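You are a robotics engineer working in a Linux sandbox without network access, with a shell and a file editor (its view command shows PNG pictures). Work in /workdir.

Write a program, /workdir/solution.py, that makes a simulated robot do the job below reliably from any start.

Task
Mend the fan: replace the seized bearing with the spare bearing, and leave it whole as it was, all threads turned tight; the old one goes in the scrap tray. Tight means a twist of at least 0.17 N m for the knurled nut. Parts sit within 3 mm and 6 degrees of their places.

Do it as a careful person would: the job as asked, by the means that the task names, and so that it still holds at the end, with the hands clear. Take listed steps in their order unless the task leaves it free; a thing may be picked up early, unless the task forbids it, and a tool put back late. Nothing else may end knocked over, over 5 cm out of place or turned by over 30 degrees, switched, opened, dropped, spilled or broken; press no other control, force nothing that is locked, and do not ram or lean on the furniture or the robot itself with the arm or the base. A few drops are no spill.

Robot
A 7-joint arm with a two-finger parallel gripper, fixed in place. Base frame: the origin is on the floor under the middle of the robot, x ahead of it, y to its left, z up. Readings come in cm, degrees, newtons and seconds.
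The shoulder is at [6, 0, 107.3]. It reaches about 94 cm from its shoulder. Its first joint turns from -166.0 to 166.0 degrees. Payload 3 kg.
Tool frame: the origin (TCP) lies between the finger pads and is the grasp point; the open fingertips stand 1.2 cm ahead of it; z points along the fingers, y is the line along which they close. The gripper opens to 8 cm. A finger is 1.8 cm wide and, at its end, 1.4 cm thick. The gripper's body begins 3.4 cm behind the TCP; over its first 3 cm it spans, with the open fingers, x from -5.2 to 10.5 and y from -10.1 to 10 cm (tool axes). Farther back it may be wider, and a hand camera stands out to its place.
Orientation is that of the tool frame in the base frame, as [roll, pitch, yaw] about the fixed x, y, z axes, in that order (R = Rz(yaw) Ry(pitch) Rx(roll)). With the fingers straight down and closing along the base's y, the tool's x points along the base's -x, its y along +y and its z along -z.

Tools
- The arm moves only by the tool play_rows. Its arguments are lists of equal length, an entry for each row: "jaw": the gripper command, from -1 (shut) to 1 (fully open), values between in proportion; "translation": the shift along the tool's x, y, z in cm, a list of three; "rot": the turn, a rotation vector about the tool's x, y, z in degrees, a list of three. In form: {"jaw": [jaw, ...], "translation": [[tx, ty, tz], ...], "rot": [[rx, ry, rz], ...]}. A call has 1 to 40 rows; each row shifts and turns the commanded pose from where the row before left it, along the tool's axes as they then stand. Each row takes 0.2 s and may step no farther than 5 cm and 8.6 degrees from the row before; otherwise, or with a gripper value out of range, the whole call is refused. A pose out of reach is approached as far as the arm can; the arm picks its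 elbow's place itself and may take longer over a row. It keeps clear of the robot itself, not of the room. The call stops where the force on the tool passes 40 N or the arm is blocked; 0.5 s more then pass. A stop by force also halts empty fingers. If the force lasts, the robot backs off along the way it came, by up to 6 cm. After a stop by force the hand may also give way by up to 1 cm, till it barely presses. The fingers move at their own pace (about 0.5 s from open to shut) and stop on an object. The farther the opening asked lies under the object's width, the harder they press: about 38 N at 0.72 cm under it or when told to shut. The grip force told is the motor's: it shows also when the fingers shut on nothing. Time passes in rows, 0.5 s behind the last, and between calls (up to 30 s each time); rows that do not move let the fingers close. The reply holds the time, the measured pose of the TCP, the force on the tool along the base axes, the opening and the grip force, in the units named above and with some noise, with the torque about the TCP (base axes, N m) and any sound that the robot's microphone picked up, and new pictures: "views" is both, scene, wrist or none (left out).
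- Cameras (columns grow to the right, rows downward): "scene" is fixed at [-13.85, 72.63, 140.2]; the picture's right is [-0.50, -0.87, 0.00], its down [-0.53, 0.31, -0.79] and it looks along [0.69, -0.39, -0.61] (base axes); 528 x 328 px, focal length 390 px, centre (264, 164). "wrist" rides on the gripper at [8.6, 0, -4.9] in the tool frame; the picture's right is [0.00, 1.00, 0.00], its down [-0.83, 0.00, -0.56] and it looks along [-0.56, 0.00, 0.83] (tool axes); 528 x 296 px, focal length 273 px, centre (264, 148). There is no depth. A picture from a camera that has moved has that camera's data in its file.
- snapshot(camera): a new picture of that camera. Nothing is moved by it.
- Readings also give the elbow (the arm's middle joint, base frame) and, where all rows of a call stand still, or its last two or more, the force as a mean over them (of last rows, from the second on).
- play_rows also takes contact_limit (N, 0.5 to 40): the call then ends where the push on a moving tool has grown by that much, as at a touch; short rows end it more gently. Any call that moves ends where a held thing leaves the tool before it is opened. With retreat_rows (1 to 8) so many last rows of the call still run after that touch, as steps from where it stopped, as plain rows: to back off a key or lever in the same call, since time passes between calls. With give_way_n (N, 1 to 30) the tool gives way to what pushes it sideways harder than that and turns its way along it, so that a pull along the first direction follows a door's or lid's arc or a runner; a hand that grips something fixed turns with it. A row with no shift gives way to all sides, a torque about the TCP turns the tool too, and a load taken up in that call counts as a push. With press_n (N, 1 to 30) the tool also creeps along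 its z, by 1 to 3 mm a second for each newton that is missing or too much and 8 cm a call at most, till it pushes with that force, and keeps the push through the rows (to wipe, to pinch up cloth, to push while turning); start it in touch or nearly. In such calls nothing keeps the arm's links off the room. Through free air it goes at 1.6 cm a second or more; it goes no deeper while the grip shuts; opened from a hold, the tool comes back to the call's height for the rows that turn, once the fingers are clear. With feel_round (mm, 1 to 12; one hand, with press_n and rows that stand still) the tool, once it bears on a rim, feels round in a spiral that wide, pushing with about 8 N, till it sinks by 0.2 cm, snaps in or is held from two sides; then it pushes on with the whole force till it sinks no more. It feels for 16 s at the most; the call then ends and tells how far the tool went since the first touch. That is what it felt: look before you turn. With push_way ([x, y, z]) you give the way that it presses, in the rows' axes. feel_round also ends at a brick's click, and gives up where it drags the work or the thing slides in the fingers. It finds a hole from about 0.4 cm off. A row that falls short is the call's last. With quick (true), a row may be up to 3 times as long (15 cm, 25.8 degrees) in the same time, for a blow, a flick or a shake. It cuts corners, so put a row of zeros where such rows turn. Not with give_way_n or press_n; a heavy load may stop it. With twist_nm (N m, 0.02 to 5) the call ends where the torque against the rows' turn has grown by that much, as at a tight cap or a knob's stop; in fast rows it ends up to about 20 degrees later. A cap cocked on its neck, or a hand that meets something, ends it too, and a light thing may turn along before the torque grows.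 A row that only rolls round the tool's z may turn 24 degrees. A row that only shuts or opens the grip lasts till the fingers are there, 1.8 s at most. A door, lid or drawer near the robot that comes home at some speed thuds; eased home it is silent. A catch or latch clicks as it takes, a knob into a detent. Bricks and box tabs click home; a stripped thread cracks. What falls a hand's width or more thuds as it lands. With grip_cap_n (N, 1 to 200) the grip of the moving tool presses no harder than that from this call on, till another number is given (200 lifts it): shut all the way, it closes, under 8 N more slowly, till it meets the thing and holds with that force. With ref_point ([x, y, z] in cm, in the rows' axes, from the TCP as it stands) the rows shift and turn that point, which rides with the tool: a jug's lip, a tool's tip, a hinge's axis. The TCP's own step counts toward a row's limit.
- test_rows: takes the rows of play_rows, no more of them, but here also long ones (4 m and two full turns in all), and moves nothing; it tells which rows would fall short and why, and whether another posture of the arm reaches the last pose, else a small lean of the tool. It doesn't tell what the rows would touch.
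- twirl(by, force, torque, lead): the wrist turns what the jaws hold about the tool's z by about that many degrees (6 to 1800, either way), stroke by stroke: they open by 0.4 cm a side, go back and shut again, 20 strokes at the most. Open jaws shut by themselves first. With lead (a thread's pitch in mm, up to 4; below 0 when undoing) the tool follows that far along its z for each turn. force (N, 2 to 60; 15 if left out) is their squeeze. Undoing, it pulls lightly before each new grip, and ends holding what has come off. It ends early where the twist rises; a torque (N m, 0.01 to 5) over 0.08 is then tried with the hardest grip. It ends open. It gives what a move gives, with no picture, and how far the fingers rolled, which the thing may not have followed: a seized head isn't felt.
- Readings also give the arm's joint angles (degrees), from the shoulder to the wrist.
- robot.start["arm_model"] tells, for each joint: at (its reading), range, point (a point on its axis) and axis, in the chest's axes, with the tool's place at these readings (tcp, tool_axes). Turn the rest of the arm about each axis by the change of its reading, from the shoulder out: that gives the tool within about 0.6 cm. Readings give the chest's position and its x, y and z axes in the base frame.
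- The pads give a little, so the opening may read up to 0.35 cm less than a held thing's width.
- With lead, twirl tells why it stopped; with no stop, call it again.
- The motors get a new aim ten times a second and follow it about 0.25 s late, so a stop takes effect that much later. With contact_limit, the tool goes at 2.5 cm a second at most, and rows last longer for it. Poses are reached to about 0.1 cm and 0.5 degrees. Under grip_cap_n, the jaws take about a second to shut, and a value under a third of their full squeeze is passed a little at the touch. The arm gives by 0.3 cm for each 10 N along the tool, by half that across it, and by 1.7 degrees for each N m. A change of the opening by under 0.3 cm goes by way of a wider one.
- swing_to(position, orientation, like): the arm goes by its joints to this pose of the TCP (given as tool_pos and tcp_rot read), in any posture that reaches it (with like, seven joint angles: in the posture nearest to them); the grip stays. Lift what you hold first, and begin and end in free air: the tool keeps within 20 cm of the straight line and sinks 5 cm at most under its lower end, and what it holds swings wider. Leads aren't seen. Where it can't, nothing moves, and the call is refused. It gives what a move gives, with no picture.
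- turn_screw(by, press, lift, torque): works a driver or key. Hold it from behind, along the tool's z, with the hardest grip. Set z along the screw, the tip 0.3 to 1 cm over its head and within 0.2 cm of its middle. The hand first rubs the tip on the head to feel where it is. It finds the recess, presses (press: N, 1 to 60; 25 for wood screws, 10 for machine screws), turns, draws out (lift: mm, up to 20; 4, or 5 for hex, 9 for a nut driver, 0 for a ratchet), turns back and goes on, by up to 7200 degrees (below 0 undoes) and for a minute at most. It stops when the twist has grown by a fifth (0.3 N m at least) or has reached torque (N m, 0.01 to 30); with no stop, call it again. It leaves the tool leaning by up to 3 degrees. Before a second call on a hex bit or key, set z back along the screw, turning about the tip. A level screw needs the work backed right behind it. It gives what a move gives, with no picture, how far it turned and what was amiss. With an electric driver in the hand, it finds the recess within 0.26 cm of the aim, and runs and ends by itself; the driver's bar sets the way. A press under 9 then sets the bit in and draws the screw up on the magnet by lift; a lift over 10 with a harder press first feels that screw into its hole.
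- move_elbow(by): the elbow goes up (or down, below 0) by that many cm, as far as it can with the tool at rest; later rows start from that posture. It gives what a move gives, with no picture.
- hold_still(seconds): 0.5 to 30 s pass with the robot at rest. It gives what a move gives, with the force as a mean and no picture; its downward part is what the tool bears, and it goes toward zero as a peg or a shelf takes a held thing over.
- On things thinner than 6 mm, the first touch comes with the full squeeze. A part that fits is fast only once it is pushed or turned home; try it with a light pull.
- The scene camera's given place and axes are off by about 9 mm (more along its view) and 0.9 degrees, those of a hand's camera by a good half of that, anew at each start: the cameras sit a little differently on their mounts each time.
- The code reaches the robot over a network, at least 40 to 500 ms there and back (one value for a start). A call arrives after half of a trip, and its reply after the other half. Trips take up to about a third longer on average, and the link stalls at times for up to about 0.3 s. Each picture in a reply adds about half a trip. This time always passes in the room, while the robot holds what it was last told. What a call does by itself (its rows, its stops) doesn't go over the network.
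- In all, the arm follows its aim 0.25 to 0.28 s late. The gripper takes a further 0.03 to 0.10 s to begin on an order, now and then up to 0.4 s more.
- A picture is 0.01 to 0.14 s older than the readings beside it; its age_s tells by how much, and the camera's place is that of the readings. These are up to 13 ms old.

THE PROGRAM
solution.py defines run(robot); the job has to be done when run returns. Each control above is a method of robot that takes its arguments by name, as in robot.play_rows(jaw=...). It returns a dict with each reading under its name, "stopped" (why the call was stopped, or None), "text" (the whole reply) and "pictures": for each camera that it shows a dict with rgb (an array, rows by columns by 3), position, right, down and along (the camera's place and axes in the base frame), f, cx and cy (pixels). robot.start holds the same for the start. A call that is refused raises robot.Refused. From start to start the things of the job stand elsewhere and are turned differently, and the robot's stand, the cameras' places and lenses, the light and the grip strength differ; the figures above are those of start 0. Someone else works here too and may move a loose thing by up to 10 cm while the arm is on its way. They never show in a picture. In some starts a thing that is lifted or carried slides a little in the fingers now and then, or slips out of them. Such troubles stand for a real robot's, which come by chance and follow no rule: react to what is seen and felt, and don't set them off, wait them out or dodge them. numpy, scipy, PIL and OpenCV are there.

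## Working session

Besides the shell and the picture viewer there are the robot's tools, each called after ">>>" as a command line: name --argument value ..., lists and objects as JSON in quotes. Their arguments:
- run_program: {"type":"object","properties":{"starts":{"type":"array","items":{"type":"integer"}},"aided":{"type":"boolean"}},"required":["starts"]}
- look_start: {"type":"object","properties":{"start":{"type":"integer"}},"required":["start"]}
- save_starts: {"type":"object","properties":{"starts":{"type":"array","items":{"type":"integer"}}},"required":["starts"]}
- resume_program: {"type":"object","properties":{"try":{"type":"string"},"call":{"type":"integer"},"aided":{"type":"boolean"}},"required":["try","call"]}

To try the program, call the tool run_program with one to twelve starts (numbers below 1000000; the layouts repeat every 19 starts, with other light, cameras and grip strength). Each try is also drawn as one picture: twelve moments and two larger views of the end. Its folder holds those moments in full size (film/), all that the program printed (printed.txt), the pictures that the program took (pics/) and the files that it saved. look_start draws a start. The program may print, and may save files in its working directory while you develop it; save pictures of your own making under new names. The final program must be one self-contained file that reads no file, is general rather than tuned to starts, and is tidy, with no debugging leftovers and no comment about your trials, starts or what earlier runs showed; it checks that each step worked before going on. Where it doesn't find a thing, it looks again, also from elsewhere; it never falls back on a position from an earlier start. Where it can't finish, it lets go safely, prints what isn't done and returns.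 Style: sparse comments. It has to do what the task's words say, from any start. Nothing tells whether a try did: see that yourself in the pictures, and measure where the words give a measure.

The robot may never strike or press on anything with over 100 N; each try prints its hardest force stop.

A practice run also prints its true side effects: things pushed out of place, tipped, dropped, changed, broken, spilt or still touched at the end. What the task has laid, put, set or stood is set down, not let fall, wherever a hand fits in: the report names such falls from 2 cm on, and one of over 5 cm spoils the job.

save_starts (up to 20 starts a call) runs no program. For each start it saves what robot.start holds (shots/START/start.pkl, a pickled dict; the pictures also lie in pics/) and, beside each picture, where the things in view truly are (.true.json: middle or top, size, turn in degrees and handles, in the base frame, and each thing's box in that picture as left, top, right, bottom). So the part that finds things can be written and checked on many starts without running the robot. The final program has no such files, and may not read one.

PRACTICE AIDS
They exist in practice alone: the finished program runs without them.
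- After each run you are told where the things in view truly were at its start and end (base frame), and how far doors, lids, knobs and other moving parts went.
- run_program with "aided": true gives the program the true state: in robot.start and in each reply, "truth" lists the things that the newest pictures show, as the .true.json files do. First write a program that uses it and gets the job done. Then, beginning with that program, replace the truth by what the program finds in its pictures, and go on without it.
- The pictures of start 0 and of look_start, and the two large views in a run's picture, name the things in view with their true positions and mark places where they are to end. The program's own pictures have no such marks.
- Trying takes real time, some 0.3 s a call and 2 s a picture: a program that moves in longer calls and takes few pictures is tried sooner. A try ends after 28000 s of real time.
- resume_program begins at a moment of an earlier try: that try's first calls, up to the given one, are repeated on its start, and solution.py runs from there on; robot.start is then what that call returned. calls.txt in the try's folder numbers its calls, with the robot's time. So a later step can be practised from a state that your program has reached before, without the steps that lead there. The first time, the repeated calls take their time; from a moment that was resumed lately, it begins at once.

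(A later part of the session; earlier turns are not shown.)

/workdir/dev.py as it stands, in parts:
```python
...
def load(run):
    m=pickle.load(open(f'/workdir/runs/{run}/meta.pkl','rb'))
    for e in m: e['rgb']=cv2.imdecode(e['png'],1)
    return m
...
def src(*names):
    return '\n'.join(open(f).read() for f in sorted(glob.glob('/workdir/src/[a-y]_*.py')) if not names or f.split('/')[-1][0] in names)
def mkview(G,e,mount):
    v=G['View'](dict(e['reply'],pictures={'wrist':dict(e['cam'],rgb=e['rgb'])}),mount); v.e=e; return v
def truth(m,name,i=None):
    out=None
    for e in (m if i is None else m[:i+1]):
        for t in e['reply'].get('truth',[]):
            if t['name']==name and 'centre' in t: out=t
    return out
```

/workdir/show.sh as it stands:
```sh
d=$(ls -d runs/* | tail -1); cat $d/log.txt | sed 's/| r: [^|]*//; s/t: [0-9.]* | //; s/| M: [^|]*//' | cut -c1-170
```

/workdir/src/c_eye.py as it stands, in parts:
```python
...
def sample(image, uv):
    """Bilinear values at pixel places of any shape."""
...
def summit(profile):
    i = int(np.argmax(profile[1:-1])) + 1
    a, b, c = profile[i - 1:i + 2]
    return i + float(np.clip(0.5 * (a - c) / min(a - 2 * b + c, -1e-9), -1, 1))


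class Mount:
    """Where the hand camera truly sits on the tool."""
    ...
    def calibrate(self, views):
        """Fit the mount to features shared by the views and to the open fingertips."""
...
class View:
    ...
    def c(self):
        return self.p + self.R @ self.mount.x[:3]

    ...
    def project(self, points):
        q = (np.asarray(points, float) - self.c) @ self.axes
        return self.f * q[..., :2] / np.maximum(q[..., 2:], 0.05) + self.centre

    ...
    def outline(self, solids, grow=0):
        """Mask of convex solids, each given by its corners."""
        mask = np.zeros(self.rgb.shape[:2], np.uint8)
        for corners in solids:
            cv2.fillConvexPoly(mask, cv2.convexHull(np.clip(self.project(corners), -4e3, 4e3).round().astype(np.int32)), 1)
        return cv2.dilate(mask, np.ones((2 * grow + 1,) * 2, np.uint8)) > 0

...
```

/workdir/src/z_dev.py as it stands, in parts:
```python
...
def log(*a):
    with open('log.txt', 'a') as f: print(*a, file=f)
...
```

View /workdir/v/a.png

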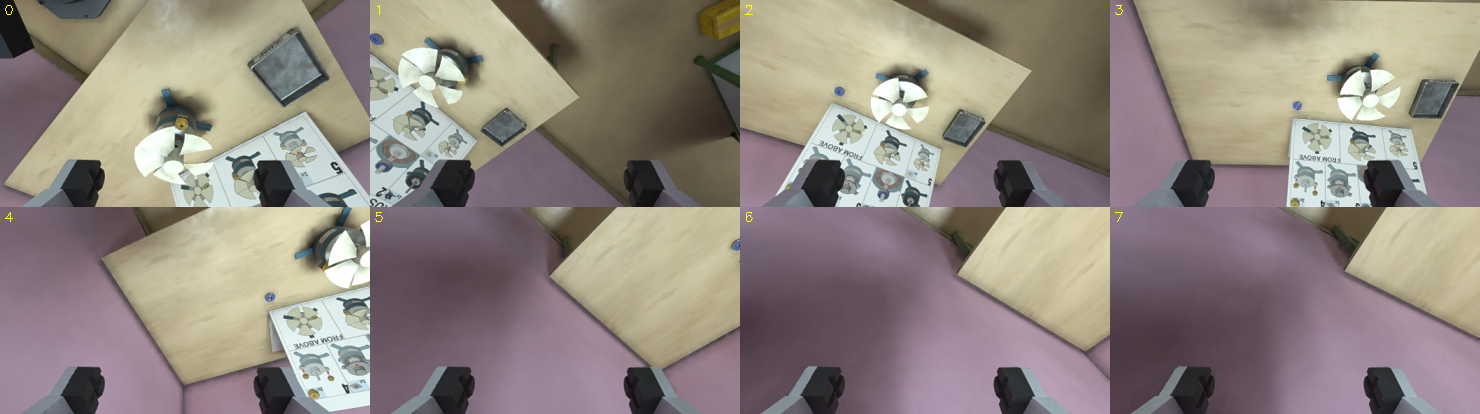

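View /workdir/v/b.png

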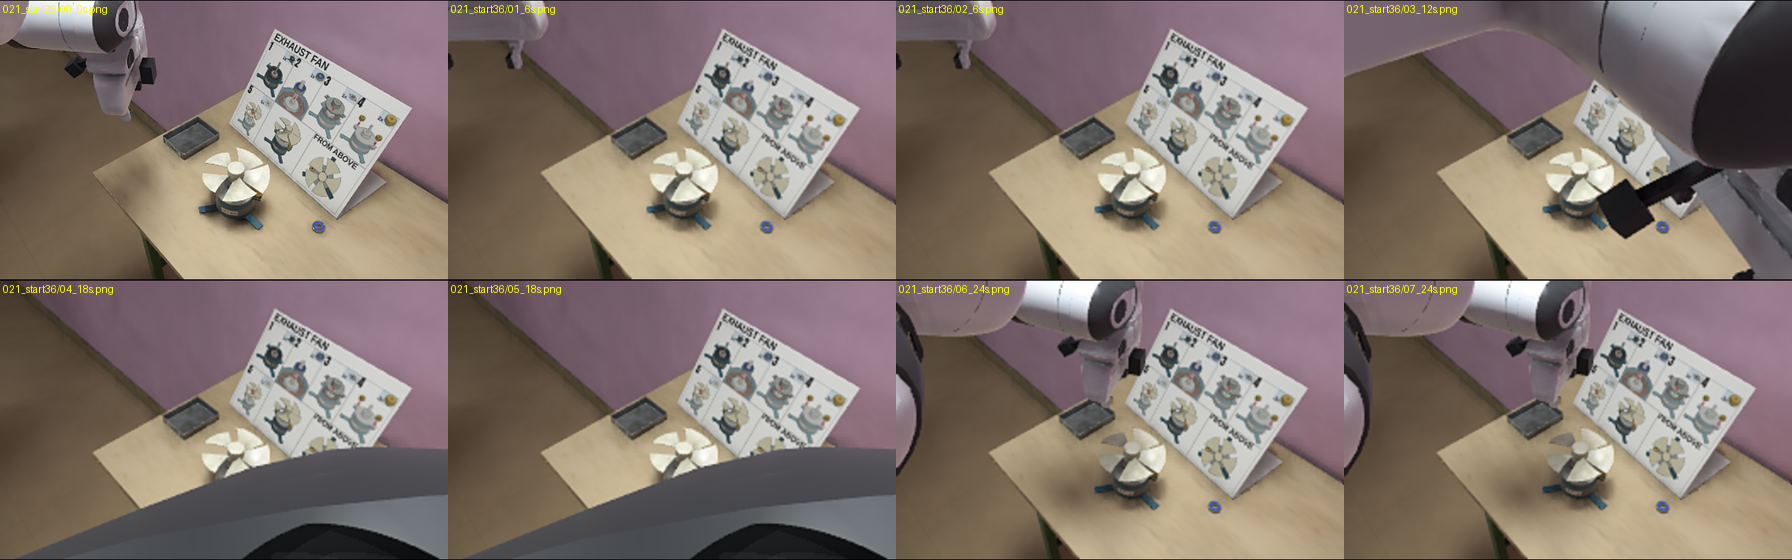

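```bash
cd /workdir && cat >> src/c_eye.py <<'E'

    @cached_property
    def tone(self):
        """Log brightness, redness and blueness: shade and colour cast only add to these."""
        r, g, b = np.log(self.rgb.astype(np.float32) + 10.0).transpose(2, 0, 1)
        return np.dstack([(r + g + b) / 3, r - g, b - g])

    def plan(self, grid, z, hidden=()):
        """The picture laid out on a level, and where that is valid."""
        uv = self.project(np.dstack([grid, np.full(grid.shape[:2], z)]))
        seen = sample(self.clear * ~self.outline(hidden), uv) > 0.99
        return sample(self.tone, uv), seen


def square_grid(centre, half, cell):
    steps = np.arange(-half, half + cell / 2, cell)
    return np.dstack(np.meshgrid(centre[0] + steps, centre[1] + steps))


def slopes(image, blur):
    smooth = cv2.GaussianBlur(image, (0, 0), blur)
    return cv2.Sobel(smooth, -1, 1, 0, ksize=1, scale=0.5), cv2.Sobel(smooth, -1, 0, 1, ksize=1, scale=0.5)


def grain(image, blur, faint):
    """Edges as complex numbers: twice the normal's angle, and a length from 0 (flat) to 1."""
    gx, gy = slopes(image, blur)
    g = gx + 1j * gy
    return (np.sum(g * g, -1) / (np.sum(np.abs(g) ** 2, -1) + faint ** 2)).astype(np.complex64)


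def correlate(field, kernel):
    return sum(cv2.filter2D(np.ascontiguousarray(part(field), np.float32), -1, part(kernel).astype(np.float32),
                            borderType=cv2.BORDER_CONSTANT) for part in (np.real, np.imag))
E
cat > t3.py <<'E'
from dev import *
import warnings,time; warnings.simplefilter('ignore')
exec(src())
def table_level(views, centre, levels):
    grid=square_grid(centre,55,0.7); agree=[]
    for z in levels:
        total=0; own=0
        for v in views:
            tone,seen=v.plan(grid,z)
            g=np.dstack(slopes(tone,0.9)); g=g/np.sqrt((g**2).sum(-1,keepdims=True)+0.02**2)*ndimage.binary_erosion(seen,iterations=2)[...,None]
            total=total+g; own+=(g**2).sum()
        agree.append(((total**2).sum()-own)/own)
    return np.array(agree)
RUNS=sorted(glob.glob('runs/021_*'))
for r in RUNS:
    m=load(r[5:]); mt=Mount(); V=[mkview(globals(),e,mt) for e in m]
    fan=truth(m,'fan impeller')['centre']; t=time.time()
    L=np.arange(50,100,1.5)
    a=table_level(V[8:13],fan,L); z0=L[0]+1.5*summit(a)
    P=mt.calibrate(V[:13]); b=table_level(V[8:13],fan,L); c=table_level(V[:13],fan,L)
    L2=np.arange(72,76,.4); d=table_level(V[:13],fan,L2)
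    print(r,len(P),round(z0,2),round(L[0]+1.5*summit(b),2),round(L[0]+1.5*summit(c),2),round(72+.4*summit(d),2),round(time.time()-t,1), c[8:28:2])
E
python3 t3.py
```

```text
runs/021_start19 1112 80.85 77.63 74.81 74.71 9.2 [0.38 0.51 0.76 1.29 2.11 1.9  1.53 1.26 1.1  0.52]
runs/021_start20 675 78.26 85.47 74.63 74.6 8.6 [0.36 0.45 0.64 1.   1.52 1.43 1.18 1.04 1.08 0.56]
runs/021_start21 497 78.31 76.18 74.63 74.72 8.3 [0.59 0.7  0.95 1.4  2.06 1.86 1.47 1.11 0.92 0.34]
runs/021_start22 552 78.65 77.41 75.2 74.94 8.9 [0.65 0.78 1.   1.45 2.19 2.12 1.67 1.22 1.11 0.43]
runs/021_start23 677 83.46 78.66 74.7 74.68 8.3 [0.39 0.49 0.64 1.02 1.69 1.52 1.31 1.13 1.1  0.52]
runs/021_start26 808 77.34 76.49 74.96 74.56 8.7 [0.74 0.94 1.23 1.71 2.34 2.21 1.84 1.44 1.18 0.51]
runs/021_start30 1451 78.59 78.52 74.79 74.57 9.9 [0.29 0.39 0.59 0.9  1.56 1.39 1.23 1.12 1.17 0.62]
runs/021_start32 1000 77.18 76.9 74.57 74.49 9.9 [0.87 1.06 1.35 1.88 2.57 2.33 1.84 1.42 1.3  0.67]
runs/021_start33 328 78.57 76.56 74.42 74.24 10.1 [0.57 0.71 0.92 1.3  1.97 1.65 1.25 0.93 0.81 0.29]
runs/021_start35 1026 76.72 75.48 74.68 74.55 9.1 [0.54 0.71 1.01 1.56 2.23 2.01 1.53 1.21 1.11 0.54]
runs/021_start36 1031 75.49 77.47 75.43 75.18 11.5 [0.45 0.59 0.85 1.31 2.05 2.03 1.64 1.29 1.19 0.51]
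runs/021_start37 2005 76.86 76.94 75.22 75.02 12.0 [0.43 0.55 0.81 1.28 1.93 1.85 1.47 1.12 1.03 0.55]
```

```bash
cd /workdir && ls runs/012_start0; sed 's/| r: [^|]*//; s/t: [0-9.]* | //; s/| M: [^|]*//' runs/012_start0/log.txt | cut -c1-190 | tail -22; sed -n '/^def run/,$p' runs/012_start0/solution.py | tail -30
```

```text
calls.txt
film.png
log.txt
printed.txt
solution.py
28 go [55.1  30.16 82.  ] p: [55.07, 30.12, 82.16] | f: [-0.1, -0.4, -0.5] | w: 4.23 | g: 0.1
[99.8, 61.8, -61.0, 115.2, 17.0, 43.3, -84.2]
29 grip 0 p: [55.09, 30.14, 82.16] | F: [0.18, -0.07, 0.24] | w: 2.83 | g: 37.9 | heard: snap
30 go [55.08 30.16 81.99] p: [55.08, 30.14, 82.16] | F: [1.63, 1.48, 2.45] | w: 2.83 | g: 37.5
     spare bearing [55.2, 30.0, 81.1] [3.0, 3.0, 0.9] -166.0 0 [80.6, 81.5]
31 go [55.08 30.16 81.87] p: [55.08, 30.14, 82.16] | F: [-0.95, -0.68, 8.52] | w: 2.83 | g: 38.2
     spare bearing [55.2, 30.0, 81.1] [3.0, 3.0, 0.9] -166.0 0 [80.6, 81.5]
32 go [55.08 30.16 81.75] p: [55.08, 30.14, 82.16] | F: [-1.2, -1.28, 11.27] | w: 2.83 | g: 37.9
     spare bearing [55.2, 30.0, 81.1] [3.0, 3.0, 0.9] -166.0 0 [80.6, 81.5]
33 go [55.08 30.16 81.63] p: [55.08, 30.14, 82.16] | F: [0.1, 0.08, 13.63] | w: 2.83 | g: 37.6
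     spare bearing [55.2, 30.0, 81.1] [3.0, 3.0, 0.9] -166.0 0 [80.6, 81.5]
34 go [55.08 30.16 81.51] p: [55.08, 30.14, 82.16] | F: [-0.38, -0.28, 16.37] | w: 2.83 | g: 37.9
     spare bearing [55.2, 30.0, 81.1] [3.0, 3.0, 0.9] -166.0 0 [80.6, 81.5]
35 go [55.08 30.16 81.39] p: [55.08, 30.14, 82.15] | F: [-0.76, -1.03, 18.62] | w: 2.83 | g: 37.7
     spare bearing [55.2, 30.0, 81.1] [3.0, 3.0, 0.9] -166.0 0 [80.6, 81.5]
36 grip 4.2 p: [55.08, 30.14, 82.16] | F: [0.23, 0.0, 0.12] | w: 4.16 | g: 0.1
37 go [55.08 30.16 91.39] p: [55.07, 30.03, 91.45] | F: [-0.18, -0.34, 0.03] | w: 4.16 | g: 0.0
     exhaust fan motor [54.9, 31.7, 80.3] [16.1, 14.0, 12.6] 11.0 0 [74.0, 86.6]
     end shield [37.2, 40.4, 75.3] [12.6, 9.0, 2.6] 9.0 0 [74.0, 76.6]
     spare bearing [55.2, 30.0, 81.1] [3.0, 3.0, 0.9] -166.0 0 [80.6, 81.5]
     knurled nut [43.9, 20.1, 74.8] [2.3, 2.3, 1.7] -24.0 0 [74.0, 75.7]
     knurled nut [38.9, 25.0, 74.8] [2.3, 2.3, 1.7] -20.0 0 [74.0, 75.7]
    a=A(robot)
    at(a,[52,32,97],down(300),tol=1)
    at(a,[32.5,60.8,90],down(240),tol=1)
    at(a,[32.5,60.8,78.5],down(240),tol=1)
    a.go([32.5,60.8,75],step=.15,contact_limit=2,views='wrist')
    a.grip(4.5,'wrist');a.truth('bearing')
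    a.dz(12)
    R=down(225)
    at(a,[46.1,45.2,88],R,tol=1)
    at(a,[46.1,45.2,76.5],R)
    a.go([46.1,45.2,74],step=.1,contact_limit=2)
    a.dz(.08)
    a.grip(0,'wrist',grip_cap_n=30);a.truth('bearing')
    a.dz(15)
    at(a,[55.2,29.95,90],R,views='wrist');a.truth('bearing','motor')
    at(a,[55.2,29.95,88.2],R,views='wrist')
    a.go([55.2,29.95,86.5],step=.1,contact_limit=6)
    a.go([55.2,29.95,83.3],step=.3,contact_limit=6);a.truth('bearing')
    a.grip(4.2,'wrist');a.truth('bearing')
    a.dz(10)
    R=lean(300,42)
    c=np.array([55.2,29.95,81.25])
    g=R@[-0.4,0,0.8]
    at(a,c-g+[0,0,9],R,views='wrist');log(a.r['joint angles'])
    at(a,c-g,R,step=.4,contact_limit=2);log(a.r['joint angles'])
    a.grip(0,'wrist',grip_cap_n=60)
    for i in range(6): 
        a.dz(-0.12,still=3);a.truth('spare')
    a.grip(4.2,'wrist')
    a.dz(10,step=1,views='wrist');a.truth('bearing','motor','shield','nut')
```

```bash
cd /workdir && python3 -c "
import pickle
r=pickle.load(open('shots/0/start.pkl','rb'))
print([j['range'] for j in r['arm_model']['joints']] if 'joints' in r['arm_model'] else r['arm_model'].keys()); print(r.keys()); print(r['text'][-400:])"; grep -h test runs/01[0-2]_start0/log.txt | cut -c1-250 | head -4; sed 's/| r: [^|]*//; s/t: [0-9.]* | //' runs/014_start0/log.txt | cut -c1-260 | tail -3;  grep -h "twist" runs/01[5-7]_start0/log.txt | cut -c1-420 | grep stopped | head -2
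```

```text
dict_keys(['at', 'range', 'point', 'axis', 'slides', 'tcp', 'tool_axes'])
dict_keys(['stopped', 'text', 'time', 'tool_pos', 'tcp_rot', 'wrist_force', 'moment', 'grip_width', 'grasp_force', 'joint angles', 'elbow', 'chest position', 'chest axes', 'pictures', 'arm_model'])
time: 0.0
tool_pos: [17.19, 35.3, 104.44]
tcp_rot: [180.0, 0.0, 180.0]
wrist_force: [0.8, 0.3, 0.3]
moment: [-0.01, 0.01, -0.02]
grip_width: 8.0
grasp_force: 0.1
joint angles: [72.0, -29.9, 0.4, 152.4, 0.3, 57.5, 72.2]
elbow: [3.04, -8.25, 139.05]
chest position: [0.01, -0.0, 107.3]
chest axes: [[1.0, 0.0, 0.0], [0.0, 1.0, 0.0], [0.0, 0.0, 1.0]]
RES 28 [-180.0, 0.1, 149.0] [-1.88, -7.31, 3.19] [-0.12, 0.12, 0.1] None None [10.0, -48.0, -20.0] 37.9 2.16
132 roll 3 p: [49.92, 28.77, 82.29] | F: [-1.78, -7.36, 3.18] | M: [-0.07, -0.06, 0.12] | w: 2.19 | g: 38.3
RES 29 [-179.9, 0.1, 146.2] [-1.78, -7.36, 3.18] [-0.07, -0.06, 0.12] None None [10.0, -49.0, -20.0] 38.3 2.19
RES t: 1056.1 | p: [49.85, 28.89, 82.31] | r: [180.0, 0.0, -147.6] | F: [-0.08, -0.14, -0.14] | M: [-0.01, 0.0, -0.03] | w: 3.44 | g: 0.1 | fingers rolled: 1.0 | strokes: 2 | stopped: the twist at the wrist rose to the torque asked for [11.0, -41.0]
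RES 0.3 3, 82.35] | r: [180.0, 0.0, -177.0] | F: [0.18, 0.06, -0.08] | M: [-0.01, 0.0, 0.0] | w: 3.47 | g: 0.0 | fingers rolled: 1.0 | strokes: 2 | stopped: the twist at the wrist rose to the torque asked for [10.0, -54.0]
```

```bash
cd /workdir && python3 -c "
import pickle
r=pickle.load(open('shots/0/start.pkl','rb'))
print(r['arm_model']['range'])"; grep -h "twist_nm" runs/01[3-7]_start0/log.txt | grep stopped | cut -c1-520 | head -2; grep -h "rows" lib0.py | head; grep -rh "test_rows" runs/01*/solution.py | sort | uniq | head -3; grep -h "fall short\|all rows\|reach" runs/01[01]_start0/log.txt | cut -c1-300 | head -5
```

```text
[[-164.0, 164.0], [-99.0, 99.0], [-164.0, 164.0], [6.0, 174.0], [-164.0, 164.0], [-33.0, 179.0], [-209.0, 119.0]]
        return s.done(s.robot.play_rows(jaw=[s.jaw]*len(T),translation=T,rot=Q,views=views,**k),f'go {p}')
        return s.done(s.robot.play_rows(jaw=[s.jaw]*n,translation=[[0,0,0]]*n,rot=[[0,0,0]]*n,views=views,**k),f'grip {w}')
    return a.done(a.robot.play_rows(jaw=[a.jaw]*(n+still),translation=[[0,0,-dz/n]]*n+[[0,0,0]]*still,rot=[[0,0,deg/n]]*n+[[0,0,0]]*still,views=views,**k),f'roll {deg}')
    return a.done(a.robot.play_rows(jaw=J,translation=T,rot=Q,**k),f'strokes {n}')
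            if name == 'test_rows': log(s.n, 'test', r['text'][:200].replace('\n', ' | ')); return r
6 go [54.99 29.88 83.41] t: 497.3 | p: [55.13, 29.97, 84.34] | r: [-180.0, -42.1, 29.8] | f: [-0.1, -0.5, 0.7] | M: [0.02, -0.01, 0.03] | w: 4.22 | g: 0.0 | out of reach, approached as far as the arm can: row 13 (row 13: joint 6 at its end (1 is at the shoulder); short by 0.5 cm and 0.0 degrees)
7 go [54.9  29.82 82.76] t: 498.1 | p: [55.13, 29.97, 84.01] | r: [-179.7, -41.4, 29.7] | f: [-0.1, 0.1, 0.9] | M: [-0.01, 0.0, -0.01] | w: 4.22 | g: 0.1 | out of reach, approached as far as the arm can: row 1 (row 1: joint 6 at its end (1 is at the shoulder); short by 0.4 cm and 0.0 degrees)
9 go [54.76 29.77 82.14] t: 500.2 | p: [55.06, 29.86, 83.71] | r: [-179.7, -41.4, 29.6] | f: [0.1, -0.4, -0.2] | M: [0.0, 0.0, 0.01] | w: 4.22 | g: 0.0 | out of reach, approached as far as the arm can: row 1 (row 1: joint 6 at its end (1 is at the shoulder); short by 0.3 cm and 0.0 degrees)
```

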